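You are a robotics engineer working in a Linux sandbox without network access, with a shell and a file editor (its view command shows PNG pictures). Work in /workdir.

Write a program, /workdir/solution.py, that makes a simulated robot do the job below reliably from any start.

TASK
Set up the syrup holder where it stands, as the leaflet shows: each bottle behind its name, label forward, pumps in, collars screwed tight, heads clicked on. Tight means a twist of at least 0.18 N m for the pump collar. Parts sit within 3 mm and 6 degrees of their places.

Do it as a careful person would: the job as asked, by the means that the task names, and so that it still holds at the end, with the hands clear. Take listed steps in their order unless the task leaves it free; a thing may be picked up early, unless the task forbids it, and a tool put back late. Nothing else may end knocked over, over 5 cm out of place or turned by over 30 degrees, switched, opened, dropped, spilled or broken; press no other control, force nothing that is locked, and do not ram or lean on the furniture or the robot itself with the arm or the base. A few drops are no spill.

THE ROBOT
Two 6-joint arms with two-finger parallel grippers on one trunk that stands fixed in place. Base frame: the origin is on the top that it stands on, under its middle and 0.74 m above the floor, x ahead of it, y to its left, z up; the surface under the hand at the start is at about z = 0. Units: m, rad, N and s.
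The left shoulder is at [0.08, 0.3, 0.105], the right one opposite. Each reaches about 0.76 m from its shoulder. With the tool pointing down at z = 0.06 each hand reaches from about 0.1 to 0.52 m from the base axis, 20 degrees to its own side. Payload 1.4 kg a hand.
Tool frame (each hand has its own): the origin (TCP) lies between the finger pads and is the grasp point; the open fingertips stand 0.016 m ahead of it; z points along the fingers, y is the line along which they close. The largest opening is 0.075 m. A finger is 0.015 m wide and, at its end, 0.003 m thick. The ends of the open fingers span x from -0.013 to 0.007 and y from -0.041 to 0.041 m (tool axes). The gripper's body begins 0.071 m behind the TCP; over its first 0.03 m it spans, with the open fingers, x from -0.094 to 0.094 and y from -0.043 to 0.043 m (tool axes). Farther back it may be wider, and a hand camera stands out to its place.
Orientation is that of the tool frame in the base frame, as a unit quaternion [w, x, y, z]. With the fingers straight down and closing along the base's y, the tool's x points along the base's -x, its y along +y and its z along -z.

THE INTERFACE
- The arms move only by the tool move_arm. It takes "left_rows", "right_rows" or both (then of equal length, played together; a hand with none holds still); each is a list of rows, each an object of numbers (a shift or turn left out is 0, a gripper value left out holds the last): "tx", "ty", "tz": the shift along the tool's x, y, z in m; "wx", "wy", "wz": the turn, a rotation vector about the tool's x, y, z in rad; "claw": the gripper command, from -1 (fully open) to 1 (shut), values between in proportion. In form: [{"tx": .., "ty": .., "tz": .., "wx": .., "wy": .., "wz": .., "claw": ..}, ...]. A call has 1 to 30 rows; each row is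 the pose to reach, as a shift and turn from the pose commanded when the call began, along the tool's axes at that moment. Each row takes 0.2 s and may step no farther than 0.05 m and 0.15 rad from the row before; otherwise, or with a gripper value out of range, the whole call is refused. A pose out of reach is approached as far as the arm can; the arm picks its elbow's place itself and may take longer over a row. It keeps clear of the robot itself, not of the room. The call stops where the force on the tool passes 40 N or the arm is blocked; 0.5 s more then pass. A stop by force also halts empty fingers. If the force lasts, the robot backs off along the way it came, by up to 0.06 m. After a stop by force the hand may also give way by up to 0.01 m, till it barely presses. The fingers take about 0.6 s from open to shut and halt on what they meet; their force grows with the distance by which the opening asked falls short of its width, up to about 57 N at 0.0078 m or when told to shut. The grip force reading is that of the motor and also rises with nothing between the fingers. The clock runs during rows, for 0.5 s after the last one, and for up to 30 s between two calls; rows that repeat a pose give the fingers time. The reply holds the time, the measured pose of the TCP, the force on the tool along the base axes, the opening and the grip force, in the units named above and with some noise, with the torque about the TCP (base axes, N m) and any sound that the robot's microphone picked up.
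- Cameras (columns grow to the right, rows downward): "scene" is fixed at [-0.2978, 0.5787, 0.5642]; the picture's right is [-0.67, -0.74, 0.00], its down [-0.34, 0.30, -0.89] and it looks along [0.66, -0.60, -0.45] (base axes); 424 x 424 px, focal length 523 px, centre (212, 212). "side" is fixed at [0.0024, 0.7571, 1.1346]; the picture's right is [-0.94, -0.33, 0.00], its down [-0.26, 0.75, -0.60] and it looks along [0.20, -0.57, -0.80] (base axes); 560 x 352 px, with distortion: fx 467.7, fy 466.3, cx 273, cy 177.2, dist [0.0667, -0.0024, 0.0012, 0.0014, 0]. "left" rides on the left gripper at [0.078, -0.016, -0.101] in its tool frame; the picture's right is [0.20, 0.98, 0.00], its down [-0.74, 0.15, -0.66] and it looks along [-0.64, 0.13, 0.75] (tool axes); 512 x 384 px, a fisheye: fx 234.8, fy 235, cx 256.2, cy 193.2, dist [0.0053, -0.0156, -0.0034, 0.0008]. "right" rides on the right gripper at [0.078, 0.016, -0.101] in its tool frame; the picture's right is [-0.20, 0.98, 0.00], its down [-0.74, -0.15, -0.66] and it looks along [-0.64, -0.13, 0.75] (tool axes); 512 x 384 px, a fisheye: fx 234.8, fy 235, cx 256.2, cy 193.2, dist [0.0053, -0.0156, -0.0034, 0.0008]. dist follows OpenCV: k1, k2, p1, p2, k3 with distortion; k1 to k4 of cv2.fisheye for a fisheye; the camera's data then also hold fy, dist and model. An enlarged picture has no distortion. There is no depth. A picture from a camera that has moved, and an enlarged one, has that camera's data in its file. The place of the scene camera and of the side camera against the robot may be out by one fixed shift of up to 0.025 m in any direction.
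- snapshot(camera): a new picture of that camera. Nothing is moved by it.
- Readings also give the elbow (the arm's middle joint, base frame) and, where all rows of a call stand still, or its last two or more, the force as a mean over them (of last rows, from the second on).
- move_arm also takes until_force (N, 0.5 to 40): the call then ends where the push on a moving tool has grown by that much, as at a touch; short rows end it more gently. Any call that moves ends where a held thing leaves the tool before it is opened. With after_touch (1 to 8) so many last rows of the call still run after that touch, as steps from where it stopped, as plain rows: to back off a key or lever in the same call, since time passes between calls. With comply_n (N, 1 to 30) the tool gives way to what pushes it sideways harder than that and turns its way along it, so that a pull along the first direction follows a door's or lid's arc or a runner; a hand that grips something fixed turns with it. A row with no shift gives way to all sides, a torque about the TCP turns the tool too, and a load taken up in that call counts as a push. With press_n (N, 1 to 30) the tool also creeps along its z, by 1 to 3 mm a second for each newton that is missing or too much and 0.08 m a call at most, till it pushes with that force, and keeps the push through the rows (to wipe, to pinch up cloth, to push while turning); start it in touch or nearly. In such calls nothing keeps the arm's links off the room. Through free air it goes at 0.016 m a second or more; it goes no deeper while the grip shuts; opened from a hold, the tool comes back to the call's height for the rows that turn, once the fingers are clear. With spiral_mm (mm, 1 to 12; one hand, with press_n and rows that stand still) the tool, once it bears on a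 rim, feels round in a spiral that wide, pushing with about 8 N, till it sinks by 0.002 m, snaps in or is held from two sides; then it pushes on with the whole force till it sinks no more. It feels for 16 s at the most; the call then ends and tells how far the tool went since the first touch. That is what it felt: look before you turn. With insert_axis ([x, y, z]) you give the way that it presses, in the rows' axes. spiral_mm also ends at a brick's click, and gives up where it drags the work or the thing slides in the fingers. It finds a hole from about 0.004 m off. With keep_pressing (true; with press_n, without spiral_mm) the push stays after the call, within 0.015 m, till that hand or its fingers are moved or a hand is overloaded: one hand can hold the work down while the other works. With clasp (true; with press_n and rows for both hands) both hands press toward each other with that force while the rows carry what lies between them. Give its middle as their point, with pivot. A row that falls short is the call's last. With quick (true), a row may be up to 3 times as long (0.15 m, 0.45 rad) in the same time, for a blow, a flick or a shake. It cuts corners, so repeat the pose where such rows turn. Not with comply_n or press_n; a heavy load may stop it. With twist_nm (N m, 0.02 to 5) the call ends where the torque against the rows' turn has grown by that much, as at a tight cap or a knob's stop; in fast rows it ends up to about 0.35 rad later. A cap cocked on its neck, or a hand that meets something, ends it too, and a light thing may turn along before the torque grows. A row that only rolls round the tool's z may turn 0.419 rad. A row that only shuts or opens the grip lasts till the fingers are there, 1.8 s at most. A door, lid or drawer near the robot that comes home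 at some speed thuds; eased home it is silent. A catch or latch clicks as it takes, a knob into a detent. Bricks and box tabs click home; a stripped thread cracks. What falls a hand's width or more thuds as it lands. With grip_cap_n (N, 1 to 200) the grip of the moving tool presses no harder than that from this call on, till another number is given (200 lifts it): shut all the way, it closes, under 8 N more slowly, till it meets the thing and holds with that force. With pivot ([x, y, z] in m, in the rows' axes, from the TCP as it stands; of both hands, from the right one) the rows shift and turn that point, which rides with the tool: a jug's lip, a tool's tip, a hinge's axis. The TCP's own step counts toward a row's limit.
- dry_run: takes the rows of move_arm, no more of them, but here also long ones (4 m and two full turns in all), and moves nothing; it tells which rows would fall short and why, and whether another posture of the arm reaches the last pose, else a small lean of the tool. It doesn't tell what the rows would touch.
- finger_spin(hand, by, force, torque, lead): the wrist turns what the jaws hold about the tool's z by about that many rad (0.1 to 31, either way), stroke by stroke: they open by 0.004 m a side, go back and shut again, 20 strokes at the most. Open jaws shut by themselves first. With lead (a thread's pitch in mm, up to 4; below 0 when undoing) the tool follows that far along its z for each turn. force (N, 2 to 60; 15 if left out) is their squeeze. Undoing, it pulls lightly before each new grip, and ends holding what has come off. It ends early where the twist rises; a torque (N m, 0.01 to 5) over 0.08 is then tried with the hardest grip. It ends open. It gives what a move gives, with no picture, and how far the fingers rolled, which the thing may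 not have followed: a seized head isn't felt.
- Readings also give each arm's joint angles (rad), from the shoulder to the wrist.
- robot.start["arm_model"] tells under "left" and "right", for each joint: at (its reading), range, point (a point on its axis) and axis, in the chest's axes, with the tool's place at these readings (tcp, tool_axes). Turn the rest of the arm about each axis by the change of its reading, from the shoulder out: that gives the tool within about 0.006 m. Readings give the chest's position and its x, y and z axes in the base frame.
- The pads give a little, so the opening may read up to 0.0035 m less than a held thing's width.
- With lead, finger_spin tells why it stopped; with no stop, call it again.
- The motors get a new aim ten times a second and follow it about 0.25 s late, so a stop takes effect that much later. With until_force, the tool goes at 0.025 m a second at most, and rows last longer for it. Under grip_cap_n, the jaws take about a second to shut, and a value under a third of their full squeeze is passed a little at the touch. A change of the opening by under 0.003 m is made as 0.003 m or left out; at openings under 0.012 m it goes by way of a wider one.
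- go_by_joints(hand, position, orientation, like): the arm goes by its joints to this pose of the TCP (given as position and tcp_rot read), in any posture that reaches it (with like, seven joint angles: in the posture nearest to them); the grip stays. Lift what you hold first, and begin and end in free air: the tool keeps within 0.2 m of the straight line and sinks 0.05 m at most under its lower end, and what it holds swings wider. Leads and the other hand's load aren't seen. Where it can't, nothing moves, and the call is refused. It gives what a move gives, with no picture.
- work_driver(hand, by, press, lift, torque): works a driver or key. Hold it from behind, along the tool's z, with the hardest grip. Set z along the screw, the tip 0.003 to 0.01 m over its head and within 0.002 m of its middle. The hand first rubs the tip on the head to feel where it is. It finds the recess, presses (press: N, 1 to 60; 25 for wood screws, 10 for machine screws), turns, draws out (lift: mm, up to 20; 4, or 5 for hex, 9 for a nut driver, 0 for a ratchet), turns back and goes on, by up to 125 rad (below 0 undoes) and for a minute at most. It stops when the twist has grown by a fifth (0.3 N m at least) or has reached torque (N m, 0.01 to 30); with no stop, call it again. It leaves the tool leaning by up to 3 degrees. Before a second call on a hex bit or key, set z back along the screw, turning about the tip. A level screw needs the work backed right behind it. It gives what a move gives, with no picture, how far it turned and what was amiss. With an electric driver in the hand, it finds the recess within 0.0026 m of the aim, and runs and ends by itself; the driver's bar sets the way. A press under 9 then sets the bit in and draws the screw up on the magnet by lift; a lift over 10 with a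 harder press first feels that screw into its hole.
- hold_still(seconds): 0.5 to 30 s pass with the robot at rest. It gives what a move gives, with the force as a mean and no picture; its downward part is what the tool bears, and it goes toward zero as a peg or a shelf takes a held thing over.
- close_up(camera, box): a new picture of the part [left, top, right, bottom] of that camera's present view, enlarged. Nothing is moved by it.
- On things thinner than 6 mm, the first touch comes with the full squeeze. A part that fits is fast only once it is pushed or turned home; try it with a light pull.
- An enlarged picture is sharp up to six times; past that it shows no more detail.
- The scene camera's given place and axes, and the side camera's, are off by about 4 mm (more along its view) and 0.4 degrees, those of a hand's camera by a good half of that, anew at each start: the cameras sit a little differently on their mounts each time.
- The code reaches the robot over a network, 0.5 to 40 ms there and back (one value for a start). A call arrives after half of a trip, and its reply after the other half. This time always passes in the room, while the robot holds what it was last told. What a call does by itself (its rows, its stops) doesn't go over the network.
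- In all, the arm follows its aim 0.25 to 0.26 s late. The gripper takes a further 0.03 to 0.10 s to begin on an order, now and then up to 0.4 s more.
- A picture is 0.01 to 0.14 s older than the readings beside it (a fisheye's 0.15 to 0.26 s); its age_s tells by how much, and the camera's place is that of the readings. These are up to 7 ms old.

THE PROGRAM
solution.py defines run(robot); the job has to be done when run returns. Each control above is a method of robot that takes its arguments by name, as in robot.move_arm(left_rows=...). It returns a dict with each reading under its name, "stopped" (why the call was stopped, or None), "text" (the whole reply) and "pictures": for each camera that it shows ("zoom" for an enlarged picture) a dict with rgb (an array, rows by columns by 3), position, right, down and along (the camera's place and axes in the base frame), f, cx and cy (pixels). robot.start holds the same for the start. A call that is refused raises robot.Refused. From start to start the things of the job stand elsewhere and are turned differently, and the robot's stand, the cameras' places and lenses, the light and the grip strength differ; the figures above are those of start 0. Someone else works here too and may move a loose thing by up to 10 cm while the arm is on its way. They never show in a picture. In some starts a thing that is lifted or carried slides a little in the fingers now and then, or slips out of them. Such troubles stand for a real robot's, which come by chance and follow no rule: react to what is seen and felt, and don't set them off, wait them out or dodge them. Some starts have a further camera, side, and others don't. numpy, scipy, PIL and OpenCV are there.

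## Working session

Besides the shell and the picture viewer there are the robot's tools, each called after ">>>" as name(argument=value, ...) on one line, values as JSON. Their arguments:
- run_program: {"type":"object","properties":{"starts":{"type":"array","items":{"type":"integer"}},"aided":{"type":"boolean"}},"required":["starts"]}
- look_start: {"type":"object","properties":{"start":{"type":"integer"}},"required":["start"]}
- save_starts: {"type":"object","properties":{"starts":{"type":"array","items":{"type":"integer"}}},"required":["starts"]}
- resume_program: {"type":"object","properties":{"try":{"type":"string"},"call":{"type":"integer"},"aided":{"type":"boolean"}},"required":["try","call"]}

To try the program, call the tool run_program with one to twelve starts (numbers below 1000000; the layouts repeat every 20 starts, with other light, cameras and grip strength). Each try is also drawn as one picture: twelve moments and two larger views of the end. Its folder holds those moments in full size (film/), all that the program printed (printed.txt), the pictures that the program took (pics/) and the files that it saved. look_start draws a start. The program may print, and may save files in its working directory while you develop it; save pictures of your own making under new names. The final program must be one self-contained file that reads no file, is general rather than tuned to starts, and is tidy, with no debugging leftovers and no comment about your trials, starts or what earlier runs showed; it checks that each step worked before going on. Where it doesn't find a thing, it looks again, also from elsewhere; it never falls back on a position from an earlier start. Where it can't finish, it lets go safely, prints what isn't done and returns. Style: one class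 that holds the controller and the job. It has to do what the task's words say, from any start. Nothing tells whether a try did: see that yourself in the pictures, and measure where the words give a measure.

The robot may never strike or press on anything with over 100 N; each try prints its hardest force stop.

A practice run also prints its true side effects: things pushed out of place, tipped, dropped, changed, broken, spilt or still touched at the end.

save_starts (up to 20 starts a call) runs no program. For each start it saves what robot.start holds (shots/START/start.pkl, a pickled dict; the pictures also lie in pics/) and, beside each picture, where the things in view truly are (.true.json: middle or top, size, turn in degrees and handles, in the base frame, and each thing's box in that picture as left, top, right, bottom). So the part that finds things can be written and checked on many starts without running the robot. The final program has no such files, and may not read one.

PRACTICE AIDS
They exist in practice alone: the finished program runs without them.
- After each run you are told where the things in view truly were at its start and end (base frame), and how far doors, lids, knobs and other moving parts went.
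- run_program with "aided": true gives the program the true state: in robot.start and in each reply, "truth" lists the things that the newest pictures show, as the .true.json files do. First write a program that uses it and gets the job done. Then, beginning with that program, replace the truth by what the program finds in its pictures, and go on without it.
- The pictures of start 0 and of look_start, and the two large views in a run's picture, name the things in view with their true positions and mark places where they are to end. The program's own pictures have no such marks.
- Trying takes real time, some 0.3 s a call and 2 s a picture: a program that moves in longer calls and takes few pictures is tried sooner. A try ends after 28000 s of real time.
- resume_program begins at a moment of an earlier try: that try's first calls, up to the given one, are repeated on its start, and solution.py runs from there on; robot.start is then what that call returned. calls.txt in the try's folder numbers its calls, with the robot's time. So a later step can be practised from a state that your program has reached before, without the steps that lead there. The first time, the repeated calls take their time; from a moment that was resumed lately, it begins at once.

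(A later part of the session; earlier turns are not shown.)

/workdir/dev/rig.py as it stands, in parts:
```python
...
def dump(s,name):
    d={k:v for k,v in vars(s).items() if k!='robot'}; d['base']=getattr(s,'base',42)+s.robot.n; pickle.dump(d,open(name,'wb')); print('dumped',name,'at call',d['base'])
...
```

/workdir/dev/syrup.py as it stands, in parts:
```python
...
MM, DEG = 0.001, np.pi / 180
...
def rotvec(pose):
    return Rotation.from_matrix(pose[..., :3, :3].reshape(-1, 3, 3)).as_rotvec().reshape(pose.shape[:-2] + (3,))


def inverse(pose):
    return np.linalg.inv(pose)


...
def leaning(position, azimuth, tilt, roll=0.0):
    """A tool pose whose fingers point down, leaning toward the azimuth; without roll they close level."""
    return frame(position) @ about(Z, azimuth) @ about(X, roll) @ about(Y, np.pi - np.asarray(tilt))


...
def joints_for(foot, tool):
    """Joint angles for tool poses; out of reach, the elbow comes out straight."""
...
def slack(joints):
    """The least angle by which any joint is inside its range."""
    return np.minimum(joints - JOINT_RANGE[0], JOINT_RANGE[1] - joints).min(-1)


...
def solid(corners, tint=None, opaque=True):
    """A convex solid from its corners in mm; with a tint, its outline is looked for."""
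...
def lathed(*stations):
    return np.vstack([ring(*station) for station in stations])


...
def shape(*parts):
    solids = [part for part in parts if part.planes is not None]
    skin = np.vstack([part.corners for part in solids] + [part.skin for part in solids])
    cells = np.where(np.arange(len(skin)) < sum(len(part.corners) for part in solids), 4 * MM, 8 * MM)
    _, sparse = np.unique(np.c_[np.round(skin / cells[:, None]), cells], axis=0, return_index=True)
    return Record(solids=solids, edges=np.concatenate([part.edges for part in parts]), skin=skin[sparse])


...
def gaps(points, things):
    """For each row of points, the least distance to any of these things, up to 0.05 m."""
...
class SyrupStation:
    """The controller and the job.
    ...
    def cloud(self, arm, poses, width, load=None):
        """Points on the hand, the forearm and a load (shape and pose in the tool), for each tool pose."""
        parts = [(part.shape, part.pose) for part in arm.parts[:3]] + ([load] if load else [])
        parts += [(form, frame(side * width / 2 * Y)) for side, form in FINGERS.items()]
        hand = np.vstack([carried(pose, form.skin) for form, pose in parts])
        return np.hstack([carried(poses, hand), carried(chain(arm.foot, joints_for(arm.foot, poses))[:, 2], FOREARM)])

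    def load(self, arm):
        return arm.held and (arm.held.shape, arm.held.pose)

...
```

View /workdir/pics/m.png

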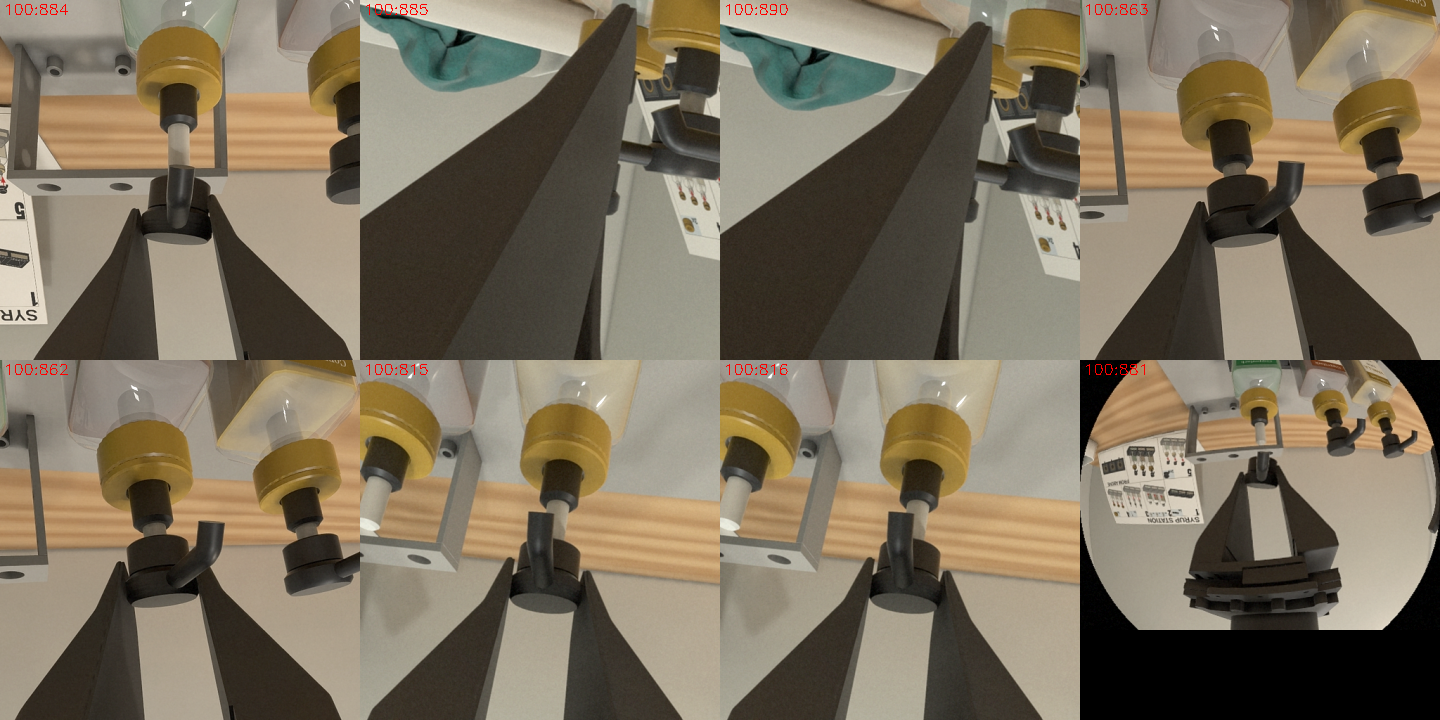

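```bash
cd /workdir/dev; cat > q5.py <<'EOF'
import glob,re,sys
for run in sorted(glob.glob('/workdir/runs/'+sys.argv[1])):
    L=open(run+'/trace.txt').read().split('\n'); on=False; out=''; last=''; w=''
    for i,l in enumerate(L):
        if l.startswith('####'):
            if out: print(run[-3:],out[:420])
            on='put_head' in l; out=l.split()[2] if on else ''
        if not on: continue
        if 'take' in l: out+=' '+' '.join(l.split(') ')[1].split()[:3:2]); hand=l.split(') ')[1][0]
        if l.startswith('  look') and l.split()[2]!=hand:
            m=re.search(r'hea (\d+):([\d.]+)',l); w='w%d'%(int(m[1])*float(m[2])) if m else 'w0'
        if l.startswith('  press'):
            f=l.split()[2]; last=f
        if 'snap' in l: out+=' SNAP'
        if l.startswith('  off'):
            v=l.split('[')[1].strip(']').split()
            if last not in('','0'): out+=(' | %s (%s) '%(w,','.join(prev)) if last=='6' else ' ')+'%sN(%s)'%(last,','.join(v))
            prev=v; last=''
    if out: print(run[-3:],out[:420])
EOF
python q5.py "027*"
```

```text
100 y=75 left -10/33 | w40 (-0.8,0.4,4.8) 6N(1.2,-0.5,0.4) | w41 (-0.5,-0.7,4.8) 6N(0.,0.,-2.6) SNAP 19N(-0.6,-1.3,-11.4)
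100 y=0 right 29/40 | w21 (-0.8,-0.7,4.6) 6N(0.2,-0.1,-2.9) SNAP 19N(-0.1,0.,-12.)
100 y=-75 right -7/42 | w0 (0.8,-0.1,5.4) 6N(0.3,0.4,-0.6) | w0 (-0.6,-0.2,2.8) 6N(1.1,0.8,-0.8) | w0 (-0.1,-1.,3.8) 6N(-0.2,-0.2,-0.8) | w1 (-0.6,0.1,4.5) 6N(2.7,0.2,-0.9) | w0 (-0.3,-0.8,3.7) 6N(-0.3,0.1,-0.8) | w2 (-0.4,-0.3,4.4) 6N(1.9,0.3,-0.8) | w1 (-0.1,0.,5.5) 6N(0.5,1.,-0.6) | w1 (-0.1,0.8,3.6) 6N(1.6,0.5,-0.5) | w1 (-0.2,-1.1,4.2) 6N(0.4,1.4,-0.5) | w0 (-0.5,-0.7,3.6) 6N(-0.3,0.4,-0.4) | w1 (0.4,1.,3.2) 6N(1.9,
101 y=75 right 19/47 | w37 (0.3,0.9,2.) 6N(-0.1,0.2,-3.5) SNAP 19N(-0.2,0.3,-12.3)
101 y=0 right 18/40 | w43 (-0.8,0.4,5.6) 6N(0.4,0.1,-2.9) SNAP 19N(0.2,0.2,-11.9)
101 y=-75 right -12/36 | w31 (-0.1,0.2,5.3) 6N(0.2,-0.5,-3.3) SNAP 19N(-0.,-0.2,-11.9)
105 y=75 right 19/40 | w0 (0.1,0.,6.6) 6N(3.4,1.3,0.8) | w0 (0.6,-0.1,6.4) 6N(-0.2,0.,-3.3) SNAP 19N(-0.,0.,-12.3)Traceback (most recent call last):
  File "/workdir/dev/q5.py", line 9, in <module>
    if 'take' in l: out+=' '+' '.join(l.split(') ')[1].split()[:3:2]); hand=l.split(') ')[1][0]
                                      ~~~~~~~~~~~~~^^^
IndexError: list index out of range
```

```bash
cd /workdir/dev; sed -i "s/if 'take' in l:/if l.startswith('  take'):/" q5.py; python q5.py "027*" | tail -n +7 | cut -c1-330; grep -A32 "put_head y=75" /workdir/runs/027_start100/trace.txt | tail -14 | cut -c1-150
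```

```text
105 y=75 right 19/40 | w0 (0.1,0.,6.6) 6N(3.4,1.3,0.8) | w0 (0.6,-0.1,6.4) 6N(-0.2,0.,-3.3) SNAP 19N(-0.,0.,-12.3)
105 y=0 right -8/42 right -8/42 right -7/42 right -7/42
106 y=75 right 19/40 | w21 (0.1,0.2,2.) 6N(-0.1,-0.,-2.4) SNAP 19N(0.1,0.2,-12.1)
106 y=0 right 20/33 | w45 (0.6,-0.2,5.4) 6N(0.2,-0.,-3.) SNAP 19N(-0.,-0.1,-12.)
106 y=-75 right 3/42 | w45 (0.6,-0.7,5.9) 6N(0.9,-0.4,-0.2) | w44 (-0.5,-0.4,6.2) 6N(0.9,0.2,-0.1) | w40 (0.5,0.2,4.8) 6N(0.,-0.1,-3.5) SNAP 19N(-0.7,0.5,-11.7)
108 y=75 right 18/40 | w46 (0.9,0.5,5.7) 6N(0.1,0.1,-3.5) SNAP 19N(-0.1,0.,-12.2)
108 y=0 right 28/26 | w40 (0.1,-0.7,6.2) 6N(0.2,-0.3,-3.3) SNAP 19N(-0.,-0.,-12.)
108 y=-75 right -13/36 | w35 (-0.9,-0.7,4.1) 6N(0.2,-0.,-5.1) SNAP 19N(0.2,0.1,-11.9)
112 y=75 right 16/40 | w0 (-0.3,-1.,7.4) 6N(0.2,-0.1,-0.7) | w0 (-0.4,-0.1,2.9) 6N(-0.2,-0.,-3.3) SNAP 19N(-0.1,-0.2,-12.2)
112 y=0 right 16/33 | w37 (0.9,0.8,6.5) 6N(0.1,-0.,-3.2) SNAP 19N(-0.,-0.,-12.1)
112 y=-75 right -11/30 | w41 (0.4,0.2,3.6) 6N(0.7,1.1,0.9) | w39 (-0.9,0.2,3.5) 6N(0.1,-0.5,-3.6) SNAP 19N(-0.1,-0.3,-12.)
113 y=75 right 25/33 | w45 (-0.1,-0.2,5.8) 6N(0.5,-0.1,-2.8) SNAP 19N(0.3,-0.2,-12.)
113 y=0 right 15/33 | w37 (1.2,-0.2,4.7) 6N(1.7,0.2,1.4) | w36 (-0.6,0.7,5.) 6N(2.4,0.3,1.4) | w37 (-0.2,0.6,5.2) 6N(1.,2.9,1.3) | w36 (-0.2,-0.2,3.3) 6N(2.2,0.6,1.2) | w37 (-0.2,-0.4,4.6) 6N(-0.7,2.5,1.1) | w38 (0.9,-0.3,7.2) 6N(1.3,2.1,1.2) | w38 (0.3,-0.1,5.8) 6N(1.4,1.1,1.2) | w39 (-0.9,0.1,3.7) 6N(1.7,-0.7,1.) | w38 (-0.9,0
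  look 811 r Z ok van 26:0.27 hea 48:0.92 held(263.7 179.0 192.2 | 0.4 0.2 -0.8)
  off [-1.7  1.1  4.4]
  move 812 l by [ 1.5 -1.2  0.5] 0° off [-0.9  1.3 -0.4] [-0.2  0.2 -0.1] F [-0.  1. -0.] w 26.7
  look 813 l Z ok hea 32:0.97 held(264.7 178.5 192.5 | 0.3 0.2 -1.1)
  look 814 r Z ok van 24:0.29 hea 47:0.91 held(264.5 178.5 192.5 | 0.2 0.2 -1.0)
  off [-0.8  0.4  4.8]
  move 816 l by [ 2.3 -0.5 -8.8] 0° off [ 2.6 -0.8  4.2] [ 0.1 -0.9  0.3] F [-3.  0.  1.] w 26.7
  press 817 6 [-2.  2.  7.]
  look 818 l Z ok hea 30:1.00 held(270.7 177.0 188.3 | -0.8 0.1 -0.7)
  look 819 r Z ok hea 44:0.91 held(271.0 177.0 188.2 | -1.0 0.2 -0.7)
  off [ 1.2 -0.5  0.4]
  press 820 0 [-2.  0. -1.]
  move 821 l by [-2.1  0.5  3.9] 1° off [ 0.  -0.8 -1.6] [-0.3 -0.3  0.1] F [ 0. -0. -1.] w 26.7
  look 822 l Z ok hea 33:1.00 held(269.5 176.5 191.4 | 0.2 -0.1 -1.7)
```

View /workdir/start0/pics/000_side.png

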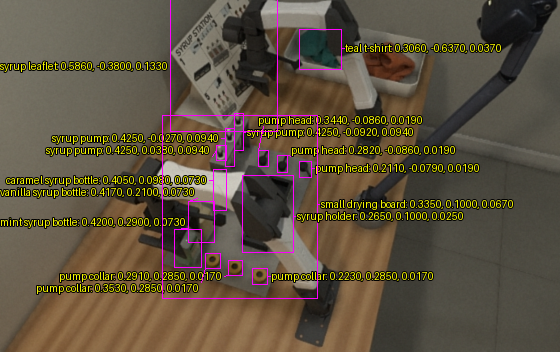

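```bash
cd /workdir/dev; export OMP_NUM_THREADS=1 OPENBLAS_NUM_THREADS=1; grep -h "out of reach" /workdir/runs/027_start105/trace.txt | head -3 | cut -c1-600; grep -h "out of reach" /workdir/runs/027_start109/trace.txt | head -2 | cut -c1-600;  grep -h "^  tight" /workdir/runs/027_*/trace.txt | cut -c1-80 | head -24; grep -h "torque" /workdir/runs/027_start100/trace.txt | grep '!' | head -2 | cut -c1-400
```

```text
   ! 761 move_arm None ["right hand out of reach, approached as far as the arm can: row 3 (row 3: the arm would meet the robot's body; short by 0.008 m and 0.0 rad)"]
   ! 763 move_arm None ["right hand out of reach, approached as far as the arm can: row 1 (row 1: the arm would meet the robot's body; short by 0.004 m and 0.0 rad)"]
   ! 765 move_arm None ["right hand out of reach, approached as far as the arm can: row 1 (row 1: the arm would meet the robot's body; short by 0.004 m and 0.0 rad)"]
   ! 63 move_arm None ['left hand out of reach, approached as far as the arm can: row 24 (row 24: joint 4 at its end (1 is at the shoulder); short by 0.002 m and 0.052 rad)']
   ! 64 move_arm None ['left hand out of reach, approached as far as the arm can: row 3 (row 3: joint 4 at its end (1 is at the shoulder); short by 0.003 m and 0.07 rad)']
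  tight False 753 (0.6 1.0 118.7 | 2.3 1.3 -0.1)
  tight False 754 (0.7 0.2 118.2 | 3.3 1.1 -0.1)
  tight True 737 (1.0 0.1 117.5 | 2.6 1.7 -0.1)
  tight True 733 (0.4 1.6 117.0 | 0.6 4.7 -0.1)
  tight True 756 (1.1 0.6 117.9 | 2.6 1.1 -0.1)
  tight False 756 (1.1 0.6 119.0 | 2.8 2.8 -0.2)
  tight True 737 (1.0 1.4 116.6 | 1.1 3.9 -0.1)
  tight True 737 (1.3 0.3 117.8 | 1.2 -0.4 -0.0)
  tight False 750 (1.7 0.3 118.1 | 4.0 1.7 -0.1)
  tight True 733 (0.5 0.2 118.0 | 2.0 2.6 -0.1)
  tight False 769 (0.3 0.5 119.3 | 1.3 0.4 -0.5)
  tight True 746 (2.8 1.1 118.9 | 2.1 -0.0 -0.0)
  tight False 747 (0.3 2.2 116.2 | -0.0 4.0 -0.1)
  tight False 748 (-1.7 3.4 117.9 | 0.3 2.3 -0.1)
  tight True 736 (1.8 0.8 117.2 | 3.2 1.2 -0.1)
  tight False 746 (-0.9 1.4 117.4 | 0.2 2.0 -0.0)
  tight False 751 (-0.4 1.0 117.9 | -0.6 1.6 -0.0)
  tight True 734 (0.3 0.2 119.2 | 1.5 0.7 -0.1)
  tight False 1028 (-0.7 2.8 115.0 | -0.2 4.7 1.2)
  tight False 746 (-4.2 5.1 111.5 | -3.3 8.1 0.0)
  tight False 751 (3.5 2.0 117.5 | 4.3 1.2 -0.1)
   ! 312 move_arm stopped in row 19 (left hand): the torque grew by the amount asked; the commanded pose is now the measured one ['stopped in row 19 (left hand): the torque grew by the amount asked; the commanded pose is now the measured one']
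   ! 313 move_arm stopped in row 4 (left hand): the torque grew by the amount asked; the commanded pose is now the measured one ['stopped in row 4 (left hand): the torque grew by the amount asked; the commanded pose is now the measured one']
```

```bash
cd /workdir; cat > solution.py <<'EOF'
import sys
sys.path.insert(0,'/workdir/dev')
from rig import *
def run(robot):
    s=SyrupStation(robot); arm=s.arms['right']; rng=np.random.default_rng(1); out=[]
    while len(out)<260:
        y,z,az,tilt=rng.uniform((-.36,.02,-1.2,0),(.05,.26,1.9,.95))
        way=rng.uniform(-.9,.9)
        P=np.array([leaning((.28-d*np.cos(way),y+d*np.sin(way),z),az,tilt) for d in np.arange(0,.2,.008)])
        ok=slack(joints_for(arm.foot,P))>.03
        n=np.argmin([*ok,False])
        if n<6: continue
        P=P[:n]; local=inverse(arm.read)@P
        rows=[dict(zip(("tx","ty","tz","wx","wy","wz"),map(float,r))) for r in np.hstack([local[:,:3,3],rotvec(local)])]
        try: t=robot.dry_run(right_rows=rows)['text']
        except robot.Refused as x: t='REF %s'%x
        out.append((P,t))
    pickle.dump((arm.foot,out),open('map.pkl','wb'))
    print([t[:300] for P,t in out if 'body' in t][:2], sum('body' in t for P,t in out))
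EOF
```

```text
(no output)
```

>>> run_program(starts=[105], aided=true)

```text
start 105: the program ran to its end; ended at 6 s after 260 calls; force stops 0; side effects: none; picture: runs/028_start105/film.png
truly, at the start (base frame, m): vanilla syrup bottle middle [0.4, 0.106, 0.073], turned -177.0 degrees; syrup pump middle [0.425, -0.062, 0.094], turned -90.0 degrees; caramel syrup bottle middle [0.42, 0.014, 0.073], turned -90.0 degrees; syrup pump middle [0.425, -0.127, 0.094], turned -90.0 degrees; mint syrup bottle middle [0.42, 0.19, 0.073], turned -90.0 degrees; syrup pump middle [0.425, -0.192, 0.094], turned -90.0 degrees; pump collar middle [0.223, 0.185, 0.017], turned 90.0 degrees; pump head middle [0.194, -0.161, 0.019], turned -82.0 degrees; pump collar middle [0.291, 0.185, 0.017], turned 90.0 degrees; pump head middle [0.282, -0.186, 0.019], turned 0.0 degrees; pump collar middle [0.353, 0.185, 0.017], turned 90.0 degrees; pump head middle [0.361, -0.166, 0.019], turned 18.0 degrees; syrup leaflet middle [0.546, -0.459, 0.133], turned -90.0 degrees; small drying board middle [0.335, 0.0, 0.067], turned -90.0 degrees; syrup holder middle [0.265, 0.0, 0.025], turned -90.0 degrees; yellow bar cloth middle [0.321, 0.699, 0.023], its own corners [[0.331, 0.802, 0.012], [0.331, 0.694, 0.005], [0.335, 0.575, 0.038], [0.234, 0.734, 0.005]], 33% lying open
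truly, at the end (base frame, m): vanilla syrup bottle middle [0.4, 0.106, 0.073], turned -177.0 degrees; syrup pump middle [0.425, -0.062, 0.094], turned -90.0 degrees; caramel syrup bottle middle [0.42, 0.014, 0.073], turned -90.0 degrees; syrup pump middle [0.425, -0.127, 0.094], turned -90.0 degrees; mint syrup bottle middle [0.42, 0.19, 0.073], turned -90.0 degrees; syrup pump middle [0.425, -0.192, 0.094], turned -90.0 degrees; pump collar middle [0.223, 0.185, 0.017], turned 90.0 degrees; pump head middle [0.194, -0.161, 0.019], turned -82.0 degrees; pump collar middle [0.291, 0.185, 0.017], turned 90.0 degrees; pump head middle [0.282, -0.186, 0.019], turned 0.0 degrees; pump collar middle [0.353, 0.185, 0.017], turned 90.0 degrees; pump head middle [0.361, -0.166, 0.019], turned 18.0 degrees; syrup leaflet middle [0.546, -0.459, 0.133], turned -90.0 degrees; small drying board middle [0.335, 0.0, 0.067], turned -90.0 degrees; syrup holder middle [0.265, 0.0, 0.025], turned -90.0 degrees; yellow bar cloth middle [0.321, 0.699, 0.023], its own corners [[0.331, 0.802, 0.012], [0.331, 0.694, 0.005], [0.335, 0.575, 0.038], [0.234, 0.734, 0.005]], 33% lying open
["right hand would fall short: row 10 (row 10: the arm would meet the robot's body; short by 0.003 m and 0.0 rad; no clear posture reaches the last pose from here; it does with the tool turned by [-0.227, 0.052, -0.122] rad about the base axes)", "right hand would fall short: row 16, 17, 18, 19, 20 (row 16: the arm would meet the robot's body; short by 0.006 m and 0.0 rad; no clear posture reaches the last pose from here; it does with the tool turned by [-0.105, 0.454, -0.244] rad about the base axes)"] 47
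```

```bash
cd /workdir/dev; export OMP_NUM_THREADS=1 OPENBLAS_NUM_THREADS=1; cat > mp.py <<'EOF'
from rig import *
import re,collections
foot,out=pickle.load(open('/workdir/runs/028_start105/map.pkl','rb'))
st=pickle.load(open('/workdir/shots/5/start.pkl','rb')); s=SyrupStation(Record(start=st,n=0)); arm=s.arms['right']
print(collections.Counter(re.sub(r'[\d.,]+','',t)[:90] for P,t in out).most_common(6))
room=[t for t in s.things if t.kind=='room']
R=[]
for P,t in out:
    m=re.search(r"row (\d+): the arm would meet the robot's body",t)
    k=int(m[1])-1 if m else len(P)-1
    if not m and 'short' in t: continue
    p=P[k]; c=s.cloud(arm,p[None],.075)[0]; j=joints_for(foot,p); cam=(p@arm.camera.pose)[:3,3]
    g=gaps(c[None],room)[0]
    R.append((bool(m),k,p,j,cam,g,c))
for b,k,p,j,cam,g,c in sorted([r for r in R if r[0]],key=lambda r:-r[5])[:47]:
    print(k,(p[:3,3]/MM).round(),'az %d tilt %d'%(np.degrees(np.arctan2(p[1,2],p[0,2])),np.degrees(np.arccos(-p[2,2]))),j.round(2),'cam',(cam/MM).round(),'g %.0f'%(g/MM),'axis %.0f'%(np.hypot(*c[:,:2].T).min()/MM))
pickle.dump(R,open('/tmp/R.pkl','wb'))
EOF
python mp.py
```

```text
[('every row is in reach', 212), ("right hand would fall short: row  (row : the arm would meet the robot's body; short by  m ", 13), ("right hand would fall short: row    (row : the arm would meet the robot's body; short by  ", 10), ("right hand would fall short: row      (row : the arm would meet the robot's body; short by", 4), ("right hand would fall short: row         (row : the arm would meet the robot's body; short", 4), ("right hand would fall short: row       (row : the arm would meet the robot's body; short b", 3)]
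18 [ 136. -178.   77.] az 75 tilt 5 [ 1.06 -0.43  2.1   1.37 -0.03 -0.25] cam [  98. -260.  169.] g 10 axis 125
11 [ 192. -330.   82.] az -14 tilt 9 [-0.22 -0.53  2.13  1.38  0.01  0.03] cam [ 105. -290.  168.] g 8 axis 240
13 [ 210. -238.  110.] az 41 tilt 27 [ 0.3  -0.71  2.12  1.3  -0.19 -0.39] cam [ 113. -303.  164.] g 1 axis 255
15 [ 182. -181.   28.] az 7 tilt 37 [ 1.1  -0.71  2.48  0.96  0.52  0.85] cam [  58. -181.   60.] g 1 axis 169
8 [ 218. -288.   97.] az 27 tilt 21 [ 0.02 -0.64  2.13  1.31 -0.17 -0.43] cam [ 113. -325.  161.] g -1 axis 261
8 [ 218. -344.  109.] az 2 tilt 27 [-0.37 -0.72  2.13  1.28 -0.19 -0.37] cam [ 101. -334.  161.] g -2 axis 219
22 [ 138. -186.   97.] az 84 tilt 22 [ 0.88 -0.72  2.16  1.38 -0.21 -0.55] cam [ 111. -294.  160.] g -2 axis 138
7 [ 226. -257.   90.] az 29 tilt 21 [ 0.22 -0.58  2.14  1.23 -0.1  -0.27] cam [ 123. -297.  155.] g -7 axis 266
9 [ 209. -134.   48.] az 41 tilt 42 [ 0.9  -0.71  2.48  0.64  0.11  0.12] cam [ 105. -206.   69.] g -7 axis 178
21 [ 120. -170.   59.] az -44 tilt 11 [ 1.08 -0.49  2.19  1.5   0.2   1.86] cam [ 62. -90. 141.] g -16 axis 81
20 [ 151. -133.   91.] az 67 tilt 28 [ 1.04 -0.64  2.19  1.1  -0.07 -0.12] cam [  92. -235.  141.] g -18 axis 128
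17 [ 154. -394.   46.] az 23 tilt 13 [-0.76 -0.57  2.28  1.33 -0.22 -1.16] cam [  56. -419.  125.] g -21 axis 169
8 [ 229. -160.   37.] az 41 tilt 40 [ 0.68 -0.7   2.51  0.62 -0.03 -0.04] cam [ 124. -231.   62.] g -23 axis 210
15 [ 168. -213.   38.] az -22 tilt 41 [ 1.27 -0.53  2.37  1.39  0.72  1.71] cam [  58. -149.   61.] g -23 axis 130
18 [ 183. -350.   46.] az 61 tilt 18 [-0.47 -0.55  2.27  1.41 -0.32 -1.55] cam [ 118. -436.  116.] g -23 axis 205
19 [ 149. -107.   76.] az 82 tilt 38 [ 1.   -0.69  2.32  0.88 -0.27 -0.35] cam [ 116. -228.  105.] g -23 axis 110
15 [ 161. -220.   25.] az -54 tilt 11 [ 0.6  -0.54  2.36  1.32  0.21  1.54] cam [ 118. -132.  107.] g -25 axis 145
17 [ 192. -271.   59.] az 86 tilt 23 [ 0.03 -0.58  2.24  1.44 -0.4  -1.47] cam [ 168. -382.  120.] g -27 axis 240
12 [ 187. -262.   42.] az -56 tilt 34 [ 0.75 -0.51  2.32  1.45  0.6   1.76] cam [ 132. -152.   80.] g -27 axis 170
15 [ 168. -293.  112.] az -64 tilt 7 [-0.1  -0.64  2.05  1.66  0.11  1.01] cam [ 143. -204.  201.] g -28 axis 218
15 [ 161. -367.   74.] az 43 tilt 7 [-0.41 -0.59  2.19  1.5  -0.12 -1.16] cam [  84. -417.  163.] g -29 axis 212
24 [ 142. -233.  105.] az -30 tilt 9 [ 0.55 -0.66  2.09  1.64  0.15  1.08] cam [  70. -171.  191.] g -29 axis 154
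15 [ 174. -310.   49.] az -62 tilt 2 [-0.32 -0.53  2.27  1.37  0.03  0.78] cam [ 150. -229.  146.] g -30 axis 227
9 [ 216. -168.   79.] az 46 tilt 30 [ 0.67 -0.61  2.23  0.99 -0.08 -0.13] cam [ 123. -244.  126.] g -30 axis 210
17 [ 162. -238.   83.] az 102 tilt 21 [ 0.38 -0.66  2.17  1.57 -0.37 -1.41] cam [ 171. -349.  148.] g -30 axis 201
17 [ 180. -324.   81.] az 63 tilt 19 [-0.31 -0.64  2.17  1.56 -0.34 -1.41] cam [ 118. -413.  150.] g -31 axis 228
14 [ 174. -246.   46.] az -32 tilt 15 [ 0.46 -0.63  2.31  1.32  0.23  1.01] cam [  97. -177.  122.] g -32 axis 170
14 [ 170. -327.   96.] az 46 tilt 18 [-0.32 -0.71  2.14  1.57 -0.28 -1.1 ] cam [  85. -392.  167.] g -32 axis 227
16 [ 167. -248.   90.] az -40 tilt 27 [ 0.79 -0.67  2.16  1.61  0.49  1.49] cam [  89. -159.  142.] g -32 axis 152
12 [ 187. -296.   53.] az 105 tilt 0 [ 0.38 -0.59  2.28  1.45 -0.   -1.47] cam [ 193. -377.  153.] g -34 axis 245
18 [ 150. -387.   34.] az -63 tilt 5 [-0.83 -0.48  2.3   1.22  0.03  0.28] cam [ 125. -301.  125.] g -34 axis 180
2 [ 264. -280.   53.] az 4 tilt 28 [ 0.11 -0.55  2.3   0.9   0.02  0.03] cam [ 147. -272.  104.] g -34 axis 265
13 [ 176. -151.   22.] az 75 tilt 19 [ 0.88 -0.41  2.31  0.92 -0.14 -0.41] cam [ 133. -251.   91.] g -34 axis 150
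22 [ 104. -111.   25.] az 99 tilt 34 [ 1.18 -0.65  2.48  0.78 -0.31 -0.48] cam [ 109. -234.   62.] g -34 axis 77
13 [ 177. -267.   71.] az 96 tilt 33 [-0.18 -0.52  2.2   1.66 -0.56 -1.93] cam [ 175. -390.  111.] g -35 axis 245
7 [ 243. -211.   42.] az 43 tilt 33 [ 0.35 -0.62  2.4   0.82 -0.22 -0.35] cam [ 144. -282.   82.] g -40 axis 257
10 [ 212. -284.   23.] az 36 tilt 11 [ 0.14 -0.44  2.31  1.09 -0.09 -0.5 ] cam [ 124. -329.  107.] g -42 axis 266
16 [ 186. -274.   26.] az -38 tilt 40 [ 0.83 -0.71  2.48  1.31  0.71  1.48] cam [  99. -183.   51.] g -43 axis 178
22 [150.  35.  59.] az 35 tilt 50 [ 1.54 -0.05  2.08  0.48  0.67  0.7 ] cam [ 36. -26.  61.] g -44 axis 26
15 [164. -71.  78.] az -16 tilt 52 [1.56 0.09 1.81 1.57 0.86 2.  ] cam [ 46. -20.  78.] g -46 axis 23
23 [119. 132.  94.] az 62 tilt 50 [1.53 0.11 1.79 0.4  0.33 0.29] cam [46. 26. 98.] g -46 axis 23
19 [134. -66.  66.] az -6 tilt 31 [ 1.47 -0.08  1.91  1.33  0.55  1.59] cam [ 17. -35. 111.] g -54 axis 15
22 [145.  83.  85.] az 42 tilt 43 [1.5  0.09 1.77 0.68 0.49 0.6 ] cam [ 41.  10. 103.] g -57 axis 13
22 [143. -74. 116.] az -16 tilt 46 [1.58 0.01 1.7  1.73 0.76 1.99] cam [ 25. -23. 129.] g -64 axis 6
17 [152.  41.  99.] az 23 tilt 42 [1.51 0.05 1.72 0.97 0.65 0.96] cam [ 30.   4. 119.] g -65 axis 5
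22 [110.  46. 184.] az 37 tilt 54 [ 1.7  -0.12  1.64  1.02  0.78  0.8 ] cam [ -2. -18. 179.] g -68 axis 2
24 [ 99.  54. 232.] az 29 tilt 40 [1.65 0.15 1.05 1.6  0.62 1.02] cam [-18.   6. 259.] g -68 axis 1
```

```bash
cd /workdir/dev; export OMP_NUM_THREADS=1 OPENBLAS_NUM_THREADS=1; cat > mp2.py <<'EOF'
from rig import *
R=pickle.load(open('/tmp/R.pkl','rb'))
for rad,h,dx in ((75,150,0),(85,170,0),(90,175,0),(85,180,-8),(85,185,-15)):
    th=[Record(world=np.eye(4),shape=shape(solid(lathed((rad,0),(rad,h))+(80+dx,-300,0)),solid(lathed((70,0),(70,700)))))]
    g=np.array([gaps(r[6][None],th)[0] for r in R])/MM; b=np.array([r[0] for r in R])
    print(rad,h,dx,'bad',np.sort(g[b])[::-1][:6].round(),'ok poses rejected',(g[~b]<2).mean().round(2))
EOF
python mp2.py
```

```text
75 150 0 bad [10.  8.  1.  1. -1. -2.] ok poses rejected 0.48
85 170 0 bad [ -9. -10. -12. -17. -19. -21.] ok poses rejected 0.58
90 175 0 bad [-14. -15. -17. -22. -24. -26.] ok poses rejected 0.6
85 180 -8 bad [ -3. -13. -20. -20. -22. -26.] ok poses rejected 0.57
85 185 -15 bad [ -3. -12. -16. -20. -21. -22.] ok poses rejected 0.55
```

```bash
cd /workdir/dev; sed -n '55,84p' /workdir/runs/027_start109/trace.txt | cut -c1-210; grep -B1 -A3 "! 76[135]" /workdir/runs/027_start105/trace.txt | grep move | cut -c1-140
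```

```text
  look 53 l Z ok min 104:0.80 held(358.0 251.2 49.0 | 2.2 -0.2 116.0)
  move 54 l by [-146.3 -266.9   14.5] 115° off [ 1.4  2.9 -5.6] [ 1.9 -1.1 -0.1] F [-4.  8. -9.] w 26.9
  look 55 l W ok min 104:0.61 held(213.8 -17.3 58.3 | -1.2 -2.1 1.5)
  look 56 l Z ok min 103:0.83 held(213.7 -15.8 59.2 | -1.2 -2.5 2.1)
  move 57 l by [-2.2 -3.3 -9.7] 3° off [ 0.9  0.5 -0.8] [ 0.3 -0.   0. ] F [-2.  3. -7.] w 26.9
  look 58 l Z ok min 103:0.81 held(210.0 -22.3 50.3 | 0.0 -0.2 1.7)
  look 59 r Z ok min 125:0.75 held(208.4 -24.3 49.6 | 0.9 0.6 2.0)
  off [ 1.1  1.4 34.1]
  move 60 l by [-2.8 -3.1  0. ] 2° off [-0.8  1.7  1.9] [-0.1 -0.1  0.1] F [-2.  3. -4.] w 26.9
  look 61 l Z ok min 104:0.78 held(206.6 -23.6 51.1 | 0.0 -0.7 0.6)
  look 62 r Z ok min 125:0.74 held(206.6 -23.8 51.2 | 0.1 -0.4 90.7)
  off [-0.7  2.1 35.7]
   ! 63 move_arm None ['left hand out of reach, approached as far as the arm can: row 24 (row 24: joint 4 at its end (1 is at the shoulder); short by 0.002 m and 0.052 rad)']
   ! 64 move_arm None ['left hand out of reach, approached as far as the arm can: row 3 (row 3: joint 4 at its end (1 is at the shoulder); short by 0.003 m and 0.07 rad)']
  move 64 l by [ 7.  -8.1 -1.8] 90° off [ 0.2 -1.8 -3.9] [-2.  -0.9 37.4] F [ 1. -2. -3.] w 26.9
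  look 65 l Z ok min 105:0.82 held(211.9 -36.1 45.4 | -1.2 1.4 37.9)
  look 66 r Z ok min 173:0.75 held(211.3 -35.9 45.6 | -1.3 1.6 37.8)
  off [  4.3 -10.5  30.6]
   ! 67 move_arm None ['left hand out of reach, approached as far as the arm can: row 3 (row 3: joint 4 at its end (1 is at the shoulder); short by 0.003 m and 0.07 rad)']
  move 67 l by [0.1 2.5 3.5] 37° off [-0.9 -1.8 -7. ] [-2.2 -1.  35.2] F [ 2. -1. -2.] w 26.9
  look 68 l Z ok min 105:0.81 held(210.6 -35.3 41.9 | -1.4 1.6 35.8)
  look 69 r Z ok hol 56:0.43 min 173:0.73 held(210.4 -35.2 42.2 | -1.5 1.7 35.7)
  off [ 3.7 -9.9 27.3]
   ! 70 move_arm None ['left hand out of reach, approached as far as the arm can: row 3 (row 3: joint 4 at its end (1 is at the shoulder); short by 0.003 m and 0.07 rad)']
  move 70 l by [0.7 1.6 6.8] 35° off [-0.9 -2.  -6.9] [-3.2 -1.2 33.2] F [ 2. -2. -1.] w 26.9
  look 71 l Z ok min 105:0.81 held(211.3 -37.0 42.0 | -1.8 2.3 33.9)
  look 72 r Z ok hol 56:0.41 min 173:0.73 held(211.2 -37.0 42.1 | -1.9 2.4 33.9)
  off [  4.4 -11.7  27.3]
   ! 73 move_arm None ['left hand out of reach, approached as far as the arm can: row 3 (row 3: joint 4 at its end (1 is at the shoulder); short by 0.003 m and 0.07 rad)']
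  move 73 l by [0.7 1.9 6.9] 33° off [-1.3 -1.8 -6.6] [-3.6 -1.4 31.6] F [ 2. -2. -1.] w 26.9
   ! 761 move_arm None ["right hand out of reach, approached as far as the arm can: row 3 (row 3: the arm would meet the robot's body; short
  move 761 r by [ 16.7   1.  -18.4] 0° off [-9.  -0.6  9.7] [ 0.2 -0.  -0.4] F [-1. -1.  0.] w 43.9
   ! 763 move_arm None ["right hand out of reach, approached as far as the arm can: row 1 (row 1: the arm would meet the robot's body; short
  move 763 r by [ 9.5  0.6 -9.8] 0° off [-9.5 -0.6  9.8] [ 0.  -0.  -0.4] F [-2. -0.  1.] w 43.9
   ! 765 move_arm None ["right hand out of reach, approached as far as the arm can: row 1 (row 1: the arm would meet the robot's body; short
  move 765 r by [ 9.8  0.7 -9.9] 0° off [-9.8 -0.7  9.7] [-0.1 -0.  -0.5] F [-1.  1.  1.] w 43.9
   ! 767 move_arm None ["right hand out of reach, approached as far as the arm can: row 1 (row 1: the arm would meet the robot's body; short
```

```bash
cd /workdir/dev; cat > q6.py <<'EOF'
import glob,re,sys,collections
S=collections.defaultdict(list)
for run in sorted(glob.glob('/workdir/runs/'+sys.argv[1])):
    L=open(run+'/trace.txt').read().split('\n')
    for i,l in enumerate(L):
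        if l.startswith('####'): step=l.split()[1]
        if l.startswith('  err'):
            k={'put_bottle':'van|car|min','put_pump':'pum','put_collar':'col','tighten':'col','put_head':'hea'}[step]
            j=max(j for j in range(i) if L[j].startswith('  look')); m=re.findall(r'(?:%s) (\d+):([\d.]+)'%k,L[j])
            S[step].append(max(((int(a),float(b)) for a,b in m),default=(0,0)))
for k,v in S.items(): print(k,' '.join('%d:%.2f'%x for x in sorted(v,key=lambda x:x[1])))
EOF
python q6.py "027*"; grep -h -A1 "off \[" /workdir/runs/027_start1{00,06,08}/trace.txt | grep "move" | awk '{print}' | grep "by \[.* -1[4-9]\.[0-9]\]" | head -12 | cut -c1-130
```

```text
put_bottle 78:0.47 86:0.58 134:0.69 134:0.72 134:0.74 134:0.74 134:0.75 134:0.76 134:0.76 134:0.78 134:0.78 134:0.78 134:0.79 134:0.81 134:0.81 134:0.82 134:0.82 134:0.82 134:0.83 134:0.83 134:0.84 80:0.85 134:0.86 134:0.89
put_pump 131:0.18 131:0.79 133:0.83 133:0.84 131:0.85 111:0.86 109:0.86 133:0.86 110:0.87 133:0.87 132:0.87 133:0.88 110:0.88 110:0.89 111:0.89 132:0.89 111:0.89 133:0.89 133:0.90 110:0.90 110:0.91 131:0.91 111:0.93 110:0.94
put_collar 0:0.00 54:0.94 63:0.94 51:0.96 50:0.98 50:0.98 50:1.00 50:1.00 52:1.00 51:1.00 51:1.00 50:1.00 50:1.00 51:1.00 50:1.00 51:1.00 51:1.00 51:1.00 50:1.00 50:1.00 52:1.00 50:1.00
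tighten 50:0.94 50:0.94 50:0.96 50:0.98 50:0.98 50:0.98 50:0.98 50:1.00 51:1.00 50:1.00 50:1.00 51:1.00 51:1.00 50:1.00 50:1.00 51:1.00 51:1.00 50:1.00 50:1.00 50:1.00 51:1.00
put_head 70:0.74 43:0.74 44:0.77 37:0.84 43:0.86 45:0.89 45:0.89 42:0.90 55:0.91 44:0.91 44:0.91 47:0.91 55:0.91 45:0.91 46:0.91 36:0.92 55:0.93
  move 62 l by [  0.1   0.1 -16.8] 0° off [ 0.3 -0.4 -0.8] [0.2 0.1 0.3] F [ 0. -2. -2.] w 27.1
  move 65 l by [ -0.8   0.3 -18.4] 0° off [-0.2  1.   5.5] [-0.5 -0.3 -0.3] F [ 1. -3.  2.] w 27.1
  move 89 l by [ -0.2   0.5 -19.4] 0° off [-0.3  0.7 -0.2] [ 0.2 -0.2 -0.3] F [ 0. -3. -2.] w 27.1
  move 92 l by [  0.1  -0.2 -18.9] 0° off [0.1 1.1 5.6] [-0.4 -0.5 -0.3] F [ 0. -2.  2.] w 27.1
  move 107 l by [ -8.    9.9 -14.4] 102° off [ 0.4  2.2 -2. ] [0.6 0.  0.6] F [-3. -2. -4.] w 27.1
  move 113 l by [ -1.9  -0.3 -19.9] 0° off [ 0.6 -1.7  5.8] [-0.  -0.5 -0.1] F [2. 1. 2.] w 27.1
  move 123 l by [  5.3  -0.5 -16.3] 0° off [-0.7 -1.2  0.6] [ 0.2 -0.1 -0.1] F [-0.  1.  2.] w 43.2
  move 137 l by [  0.   -1.  -18.5] 1° off [ 0.3 -0.4  4.6] [-0.3 -0.4  0.2] F [2. 1. 3.] w 26.7
  move 146 l by [ 17.2  -4.  -18.8] 0° off [0.7 0.3 2.2] [-0.  -0.3  0.3] F [-2.  1. -0.] w 31.5
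  move 148 l by [  9.4  -2.  -14.1] 1° off [-0.1  0.2 -0.1] [-0.2  0.3 -0.3] F [-4.  2. -2.] w 31.5
  move 171 l by [ -0.7  -0.4 -14.3] 0° off [0.2 0.1 2.4] [-0. -0.  0.] F [-0. -0.  1.] w 14.5
  move 209 r by [190.8  23.5 -18.2] 64° off [ 0.2 -1.3 -3.1] [-0.3  0.1  0.4] F [-2. -2. -2.] w 32.2
```

```bash
cd /workdir/runs; grep -l "pum 131:0.18" 027*/trace.txt; f=$(grep -l "pum 131:0.18" 027*/trace.txt | head -1); grep -B26 -A2 "pum 131:0.18" $f | cut -c1-230 | head -32
```

```text
027_start109/trace.txt
  off [ 0.7 -0.1 48.9]
   ! 656 move_arm None ['stops so far: 1']
  move 656 r by [  1.    1.  -34.9] 1° off [-0.4 -1.7  2.3] [-0.3 -0.1 -0.3] F [-1.  3.  2.] w 14.4
  look 657 r Z ok hol 122:0.42 pum 78:0.87 min 125:0.05 held(194.9 -29.8 152.2 | -2.3 -1.7 -2.1)
  look 658 l Z ok pum 67:0.96 min 67:0.21 hea 60:0.07 held(195.0 -29.8 152.3 | -2.2 -1.7 -1.9)
  off [ 1.  -2.2 15.7]
   ! 659 move_arm None ['stops so far: 1']
  move 659 r by [-0.3  2.7 -1.7] 0° off [-0.1 -2.3 -1.7] [0.  0.4 0.2] F [0. 5. 2.] w 14.4
  look 660 r Z ok hol 123:0.44 pum 76:0.88 min 124:0.07 held(194.2 -29.2 148.9 | -1.6 -1.6 -2.1)
  look 661 l Z ok pum 65:0.95 min 67:0.18 hea 59:0.12 held(194.2 -29.2 148.9 | -1.6 -1.7 -2.0)
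  off [-0.4 -1.8 12.3]
   ! 662 move_arm None ['stops so far: 1']
  move 662 r by [0.8 2.1 1.8] 0° off [-1.5 -1.3 -3.2] [-0.4  0.1  0.3] F [ 1. -2. -1.] w 14.4
  look 663 r Z ok hol 123:0.43 pum 69:0.94 min 124:0.04 held(194.1 -28.7 147.6 | -1.6 -1.2 -2.2)
  look 664 l Z ok pum 58:0.93 min 67:0.16 hea 59:0.10 held(194.5 -28.6 147.6 | -1.7 -1.4 -1.9)
  off [-0.7 -1.4 10.8]
   ! 665 move_arm None ['stops so far: 1']
  move 665 r by [1.1 1.6 3.3] 0° off [-0.4 -1.   0.1] [-0.5  0.3 -0.1] F [-1. -2. -1.] w 14.4
  look 666 r Z ok hol 125:0.42 pum 76:0.89 min 124:0.06 held(195.0 -27.3 150.9 | -1.0 -1.0 -2.0)
  look 667 l Z ok pum 66:0.94 min 67:0.18 hea 59:0.08 held(194.7 -27.4 151.0 | -1.0 -1.1 -1.9)
  off [-0.4 -0.  14.1]
   ! 668 move_arm None ['stops so far: 1']
  move 668 r by [  0.6   0.2 -15.2] 1° off [ 0.2 -0.3  2.3] [-0.2 -0.4 -0.1] F [0. 2. 3.] w 14.4
   ! 669 move_arm None ['stops so far: 1']
   ! 670 move_arm None ['stops so far: 1']
  move 670 r by [-18.9 -15.3  31.7] 0° off [-0.  1. -1.] [-0.3  0.   0. ] F [ 0. -0. -2.] w 31.6
  look 671 r Z ok pum 131:0.18 min 123:0.07
  truth vani 215 122 81 y-90 t0; pump 215 121 106 y-74 t0; cara 214 47 81 y-90 t0; pump 194 -23 95 y-83 t13; mint 174 -47 68 y-105 t90; pump 215 47 106 y-90 t0; coll 173 234 17 y90 t0; head 162 -109 19 y175 t0; coll 241 234 17 y90
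  err boa(-1 1 0°) pum(-0 1) pum(9 -1) pum(0 0) van(0 1 0°) car(-0 -1 -0°) min(33 25 22°) col(-1 1) col(-1 2) col(-1 2) hea(1 -0 -1°) hea(-0 -0 -0°) hea(4 -3 0°)
```

```bash
cd /workdir/dev; cat > q7.py <<'EOF'
import glob,re,sys,collections
for run in sorted(glob.glob('/workdir/runs/'+sys.argv[1])):
    L=open(run+'/trace.txt').read().split('\n'); out=[]; step=''
    for l in L:
        if l.startswith('####'): step=l.split()[1][4:7]
        if l.startswith('  look') and ' W ok' in l:
            out+=['%s@%s/%s %s:%s'%(k,l.split()[1],step,a,b) for k,a,b in re.findall(r'(\w\w\w) (\d+):([\d.]+)',l) if int(a)>=25 and float(b)<.33 and k not in('boa','fin')]
    print(run[-3:],len(out),out[:9],sum(' W BAD' in l for l in L),sum(' Z BAD' in l for l in L))
EOF
python q7.py "027*"
```

```text
100 1 ['col@720/col 63:0.21'] 0 1
101 2 ['min@185/bot 38:0.32', 'min@467/col 40:0.25'] 0 0
105 1 ['col@476/col 67:0.27'] 0 0
106 0 [] 0 0
108 3 ['car@36/ 174:0.22', 'pum@40/ 62:0.32', 'pum@188/pum 139:0.22'] 0 0
109 100 ['hol@296/bot 52:0.19', 'col@296/bot 77:0.25', 'min@445/bot 38:0.03', 'hea@445/bot 47:0.23', 'min@455/bot 112:0.29', 'hea@455/bot 62:0.26', 'hea@480/bot 28:0.18', 'min@490/bot 128:0.15', 'hea@490/bot 59:0.12'] 1 13
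112 1 ['min@176/pum 27:0.15'] 0 0
113 22 ['pum@24/ 167:0.32', 'pum@36/ 163:0.20', 'pum@59/bot 139:0.29', 'pum@93/bot 165:0.22', 'min@262/pum 25:0.12', 'col@362/ten 51:0.29', 'col@366/ten 62:0.24', 'col@368/ten 52:0.31', 'col@370/ten 26:0.23'] 0 1
```

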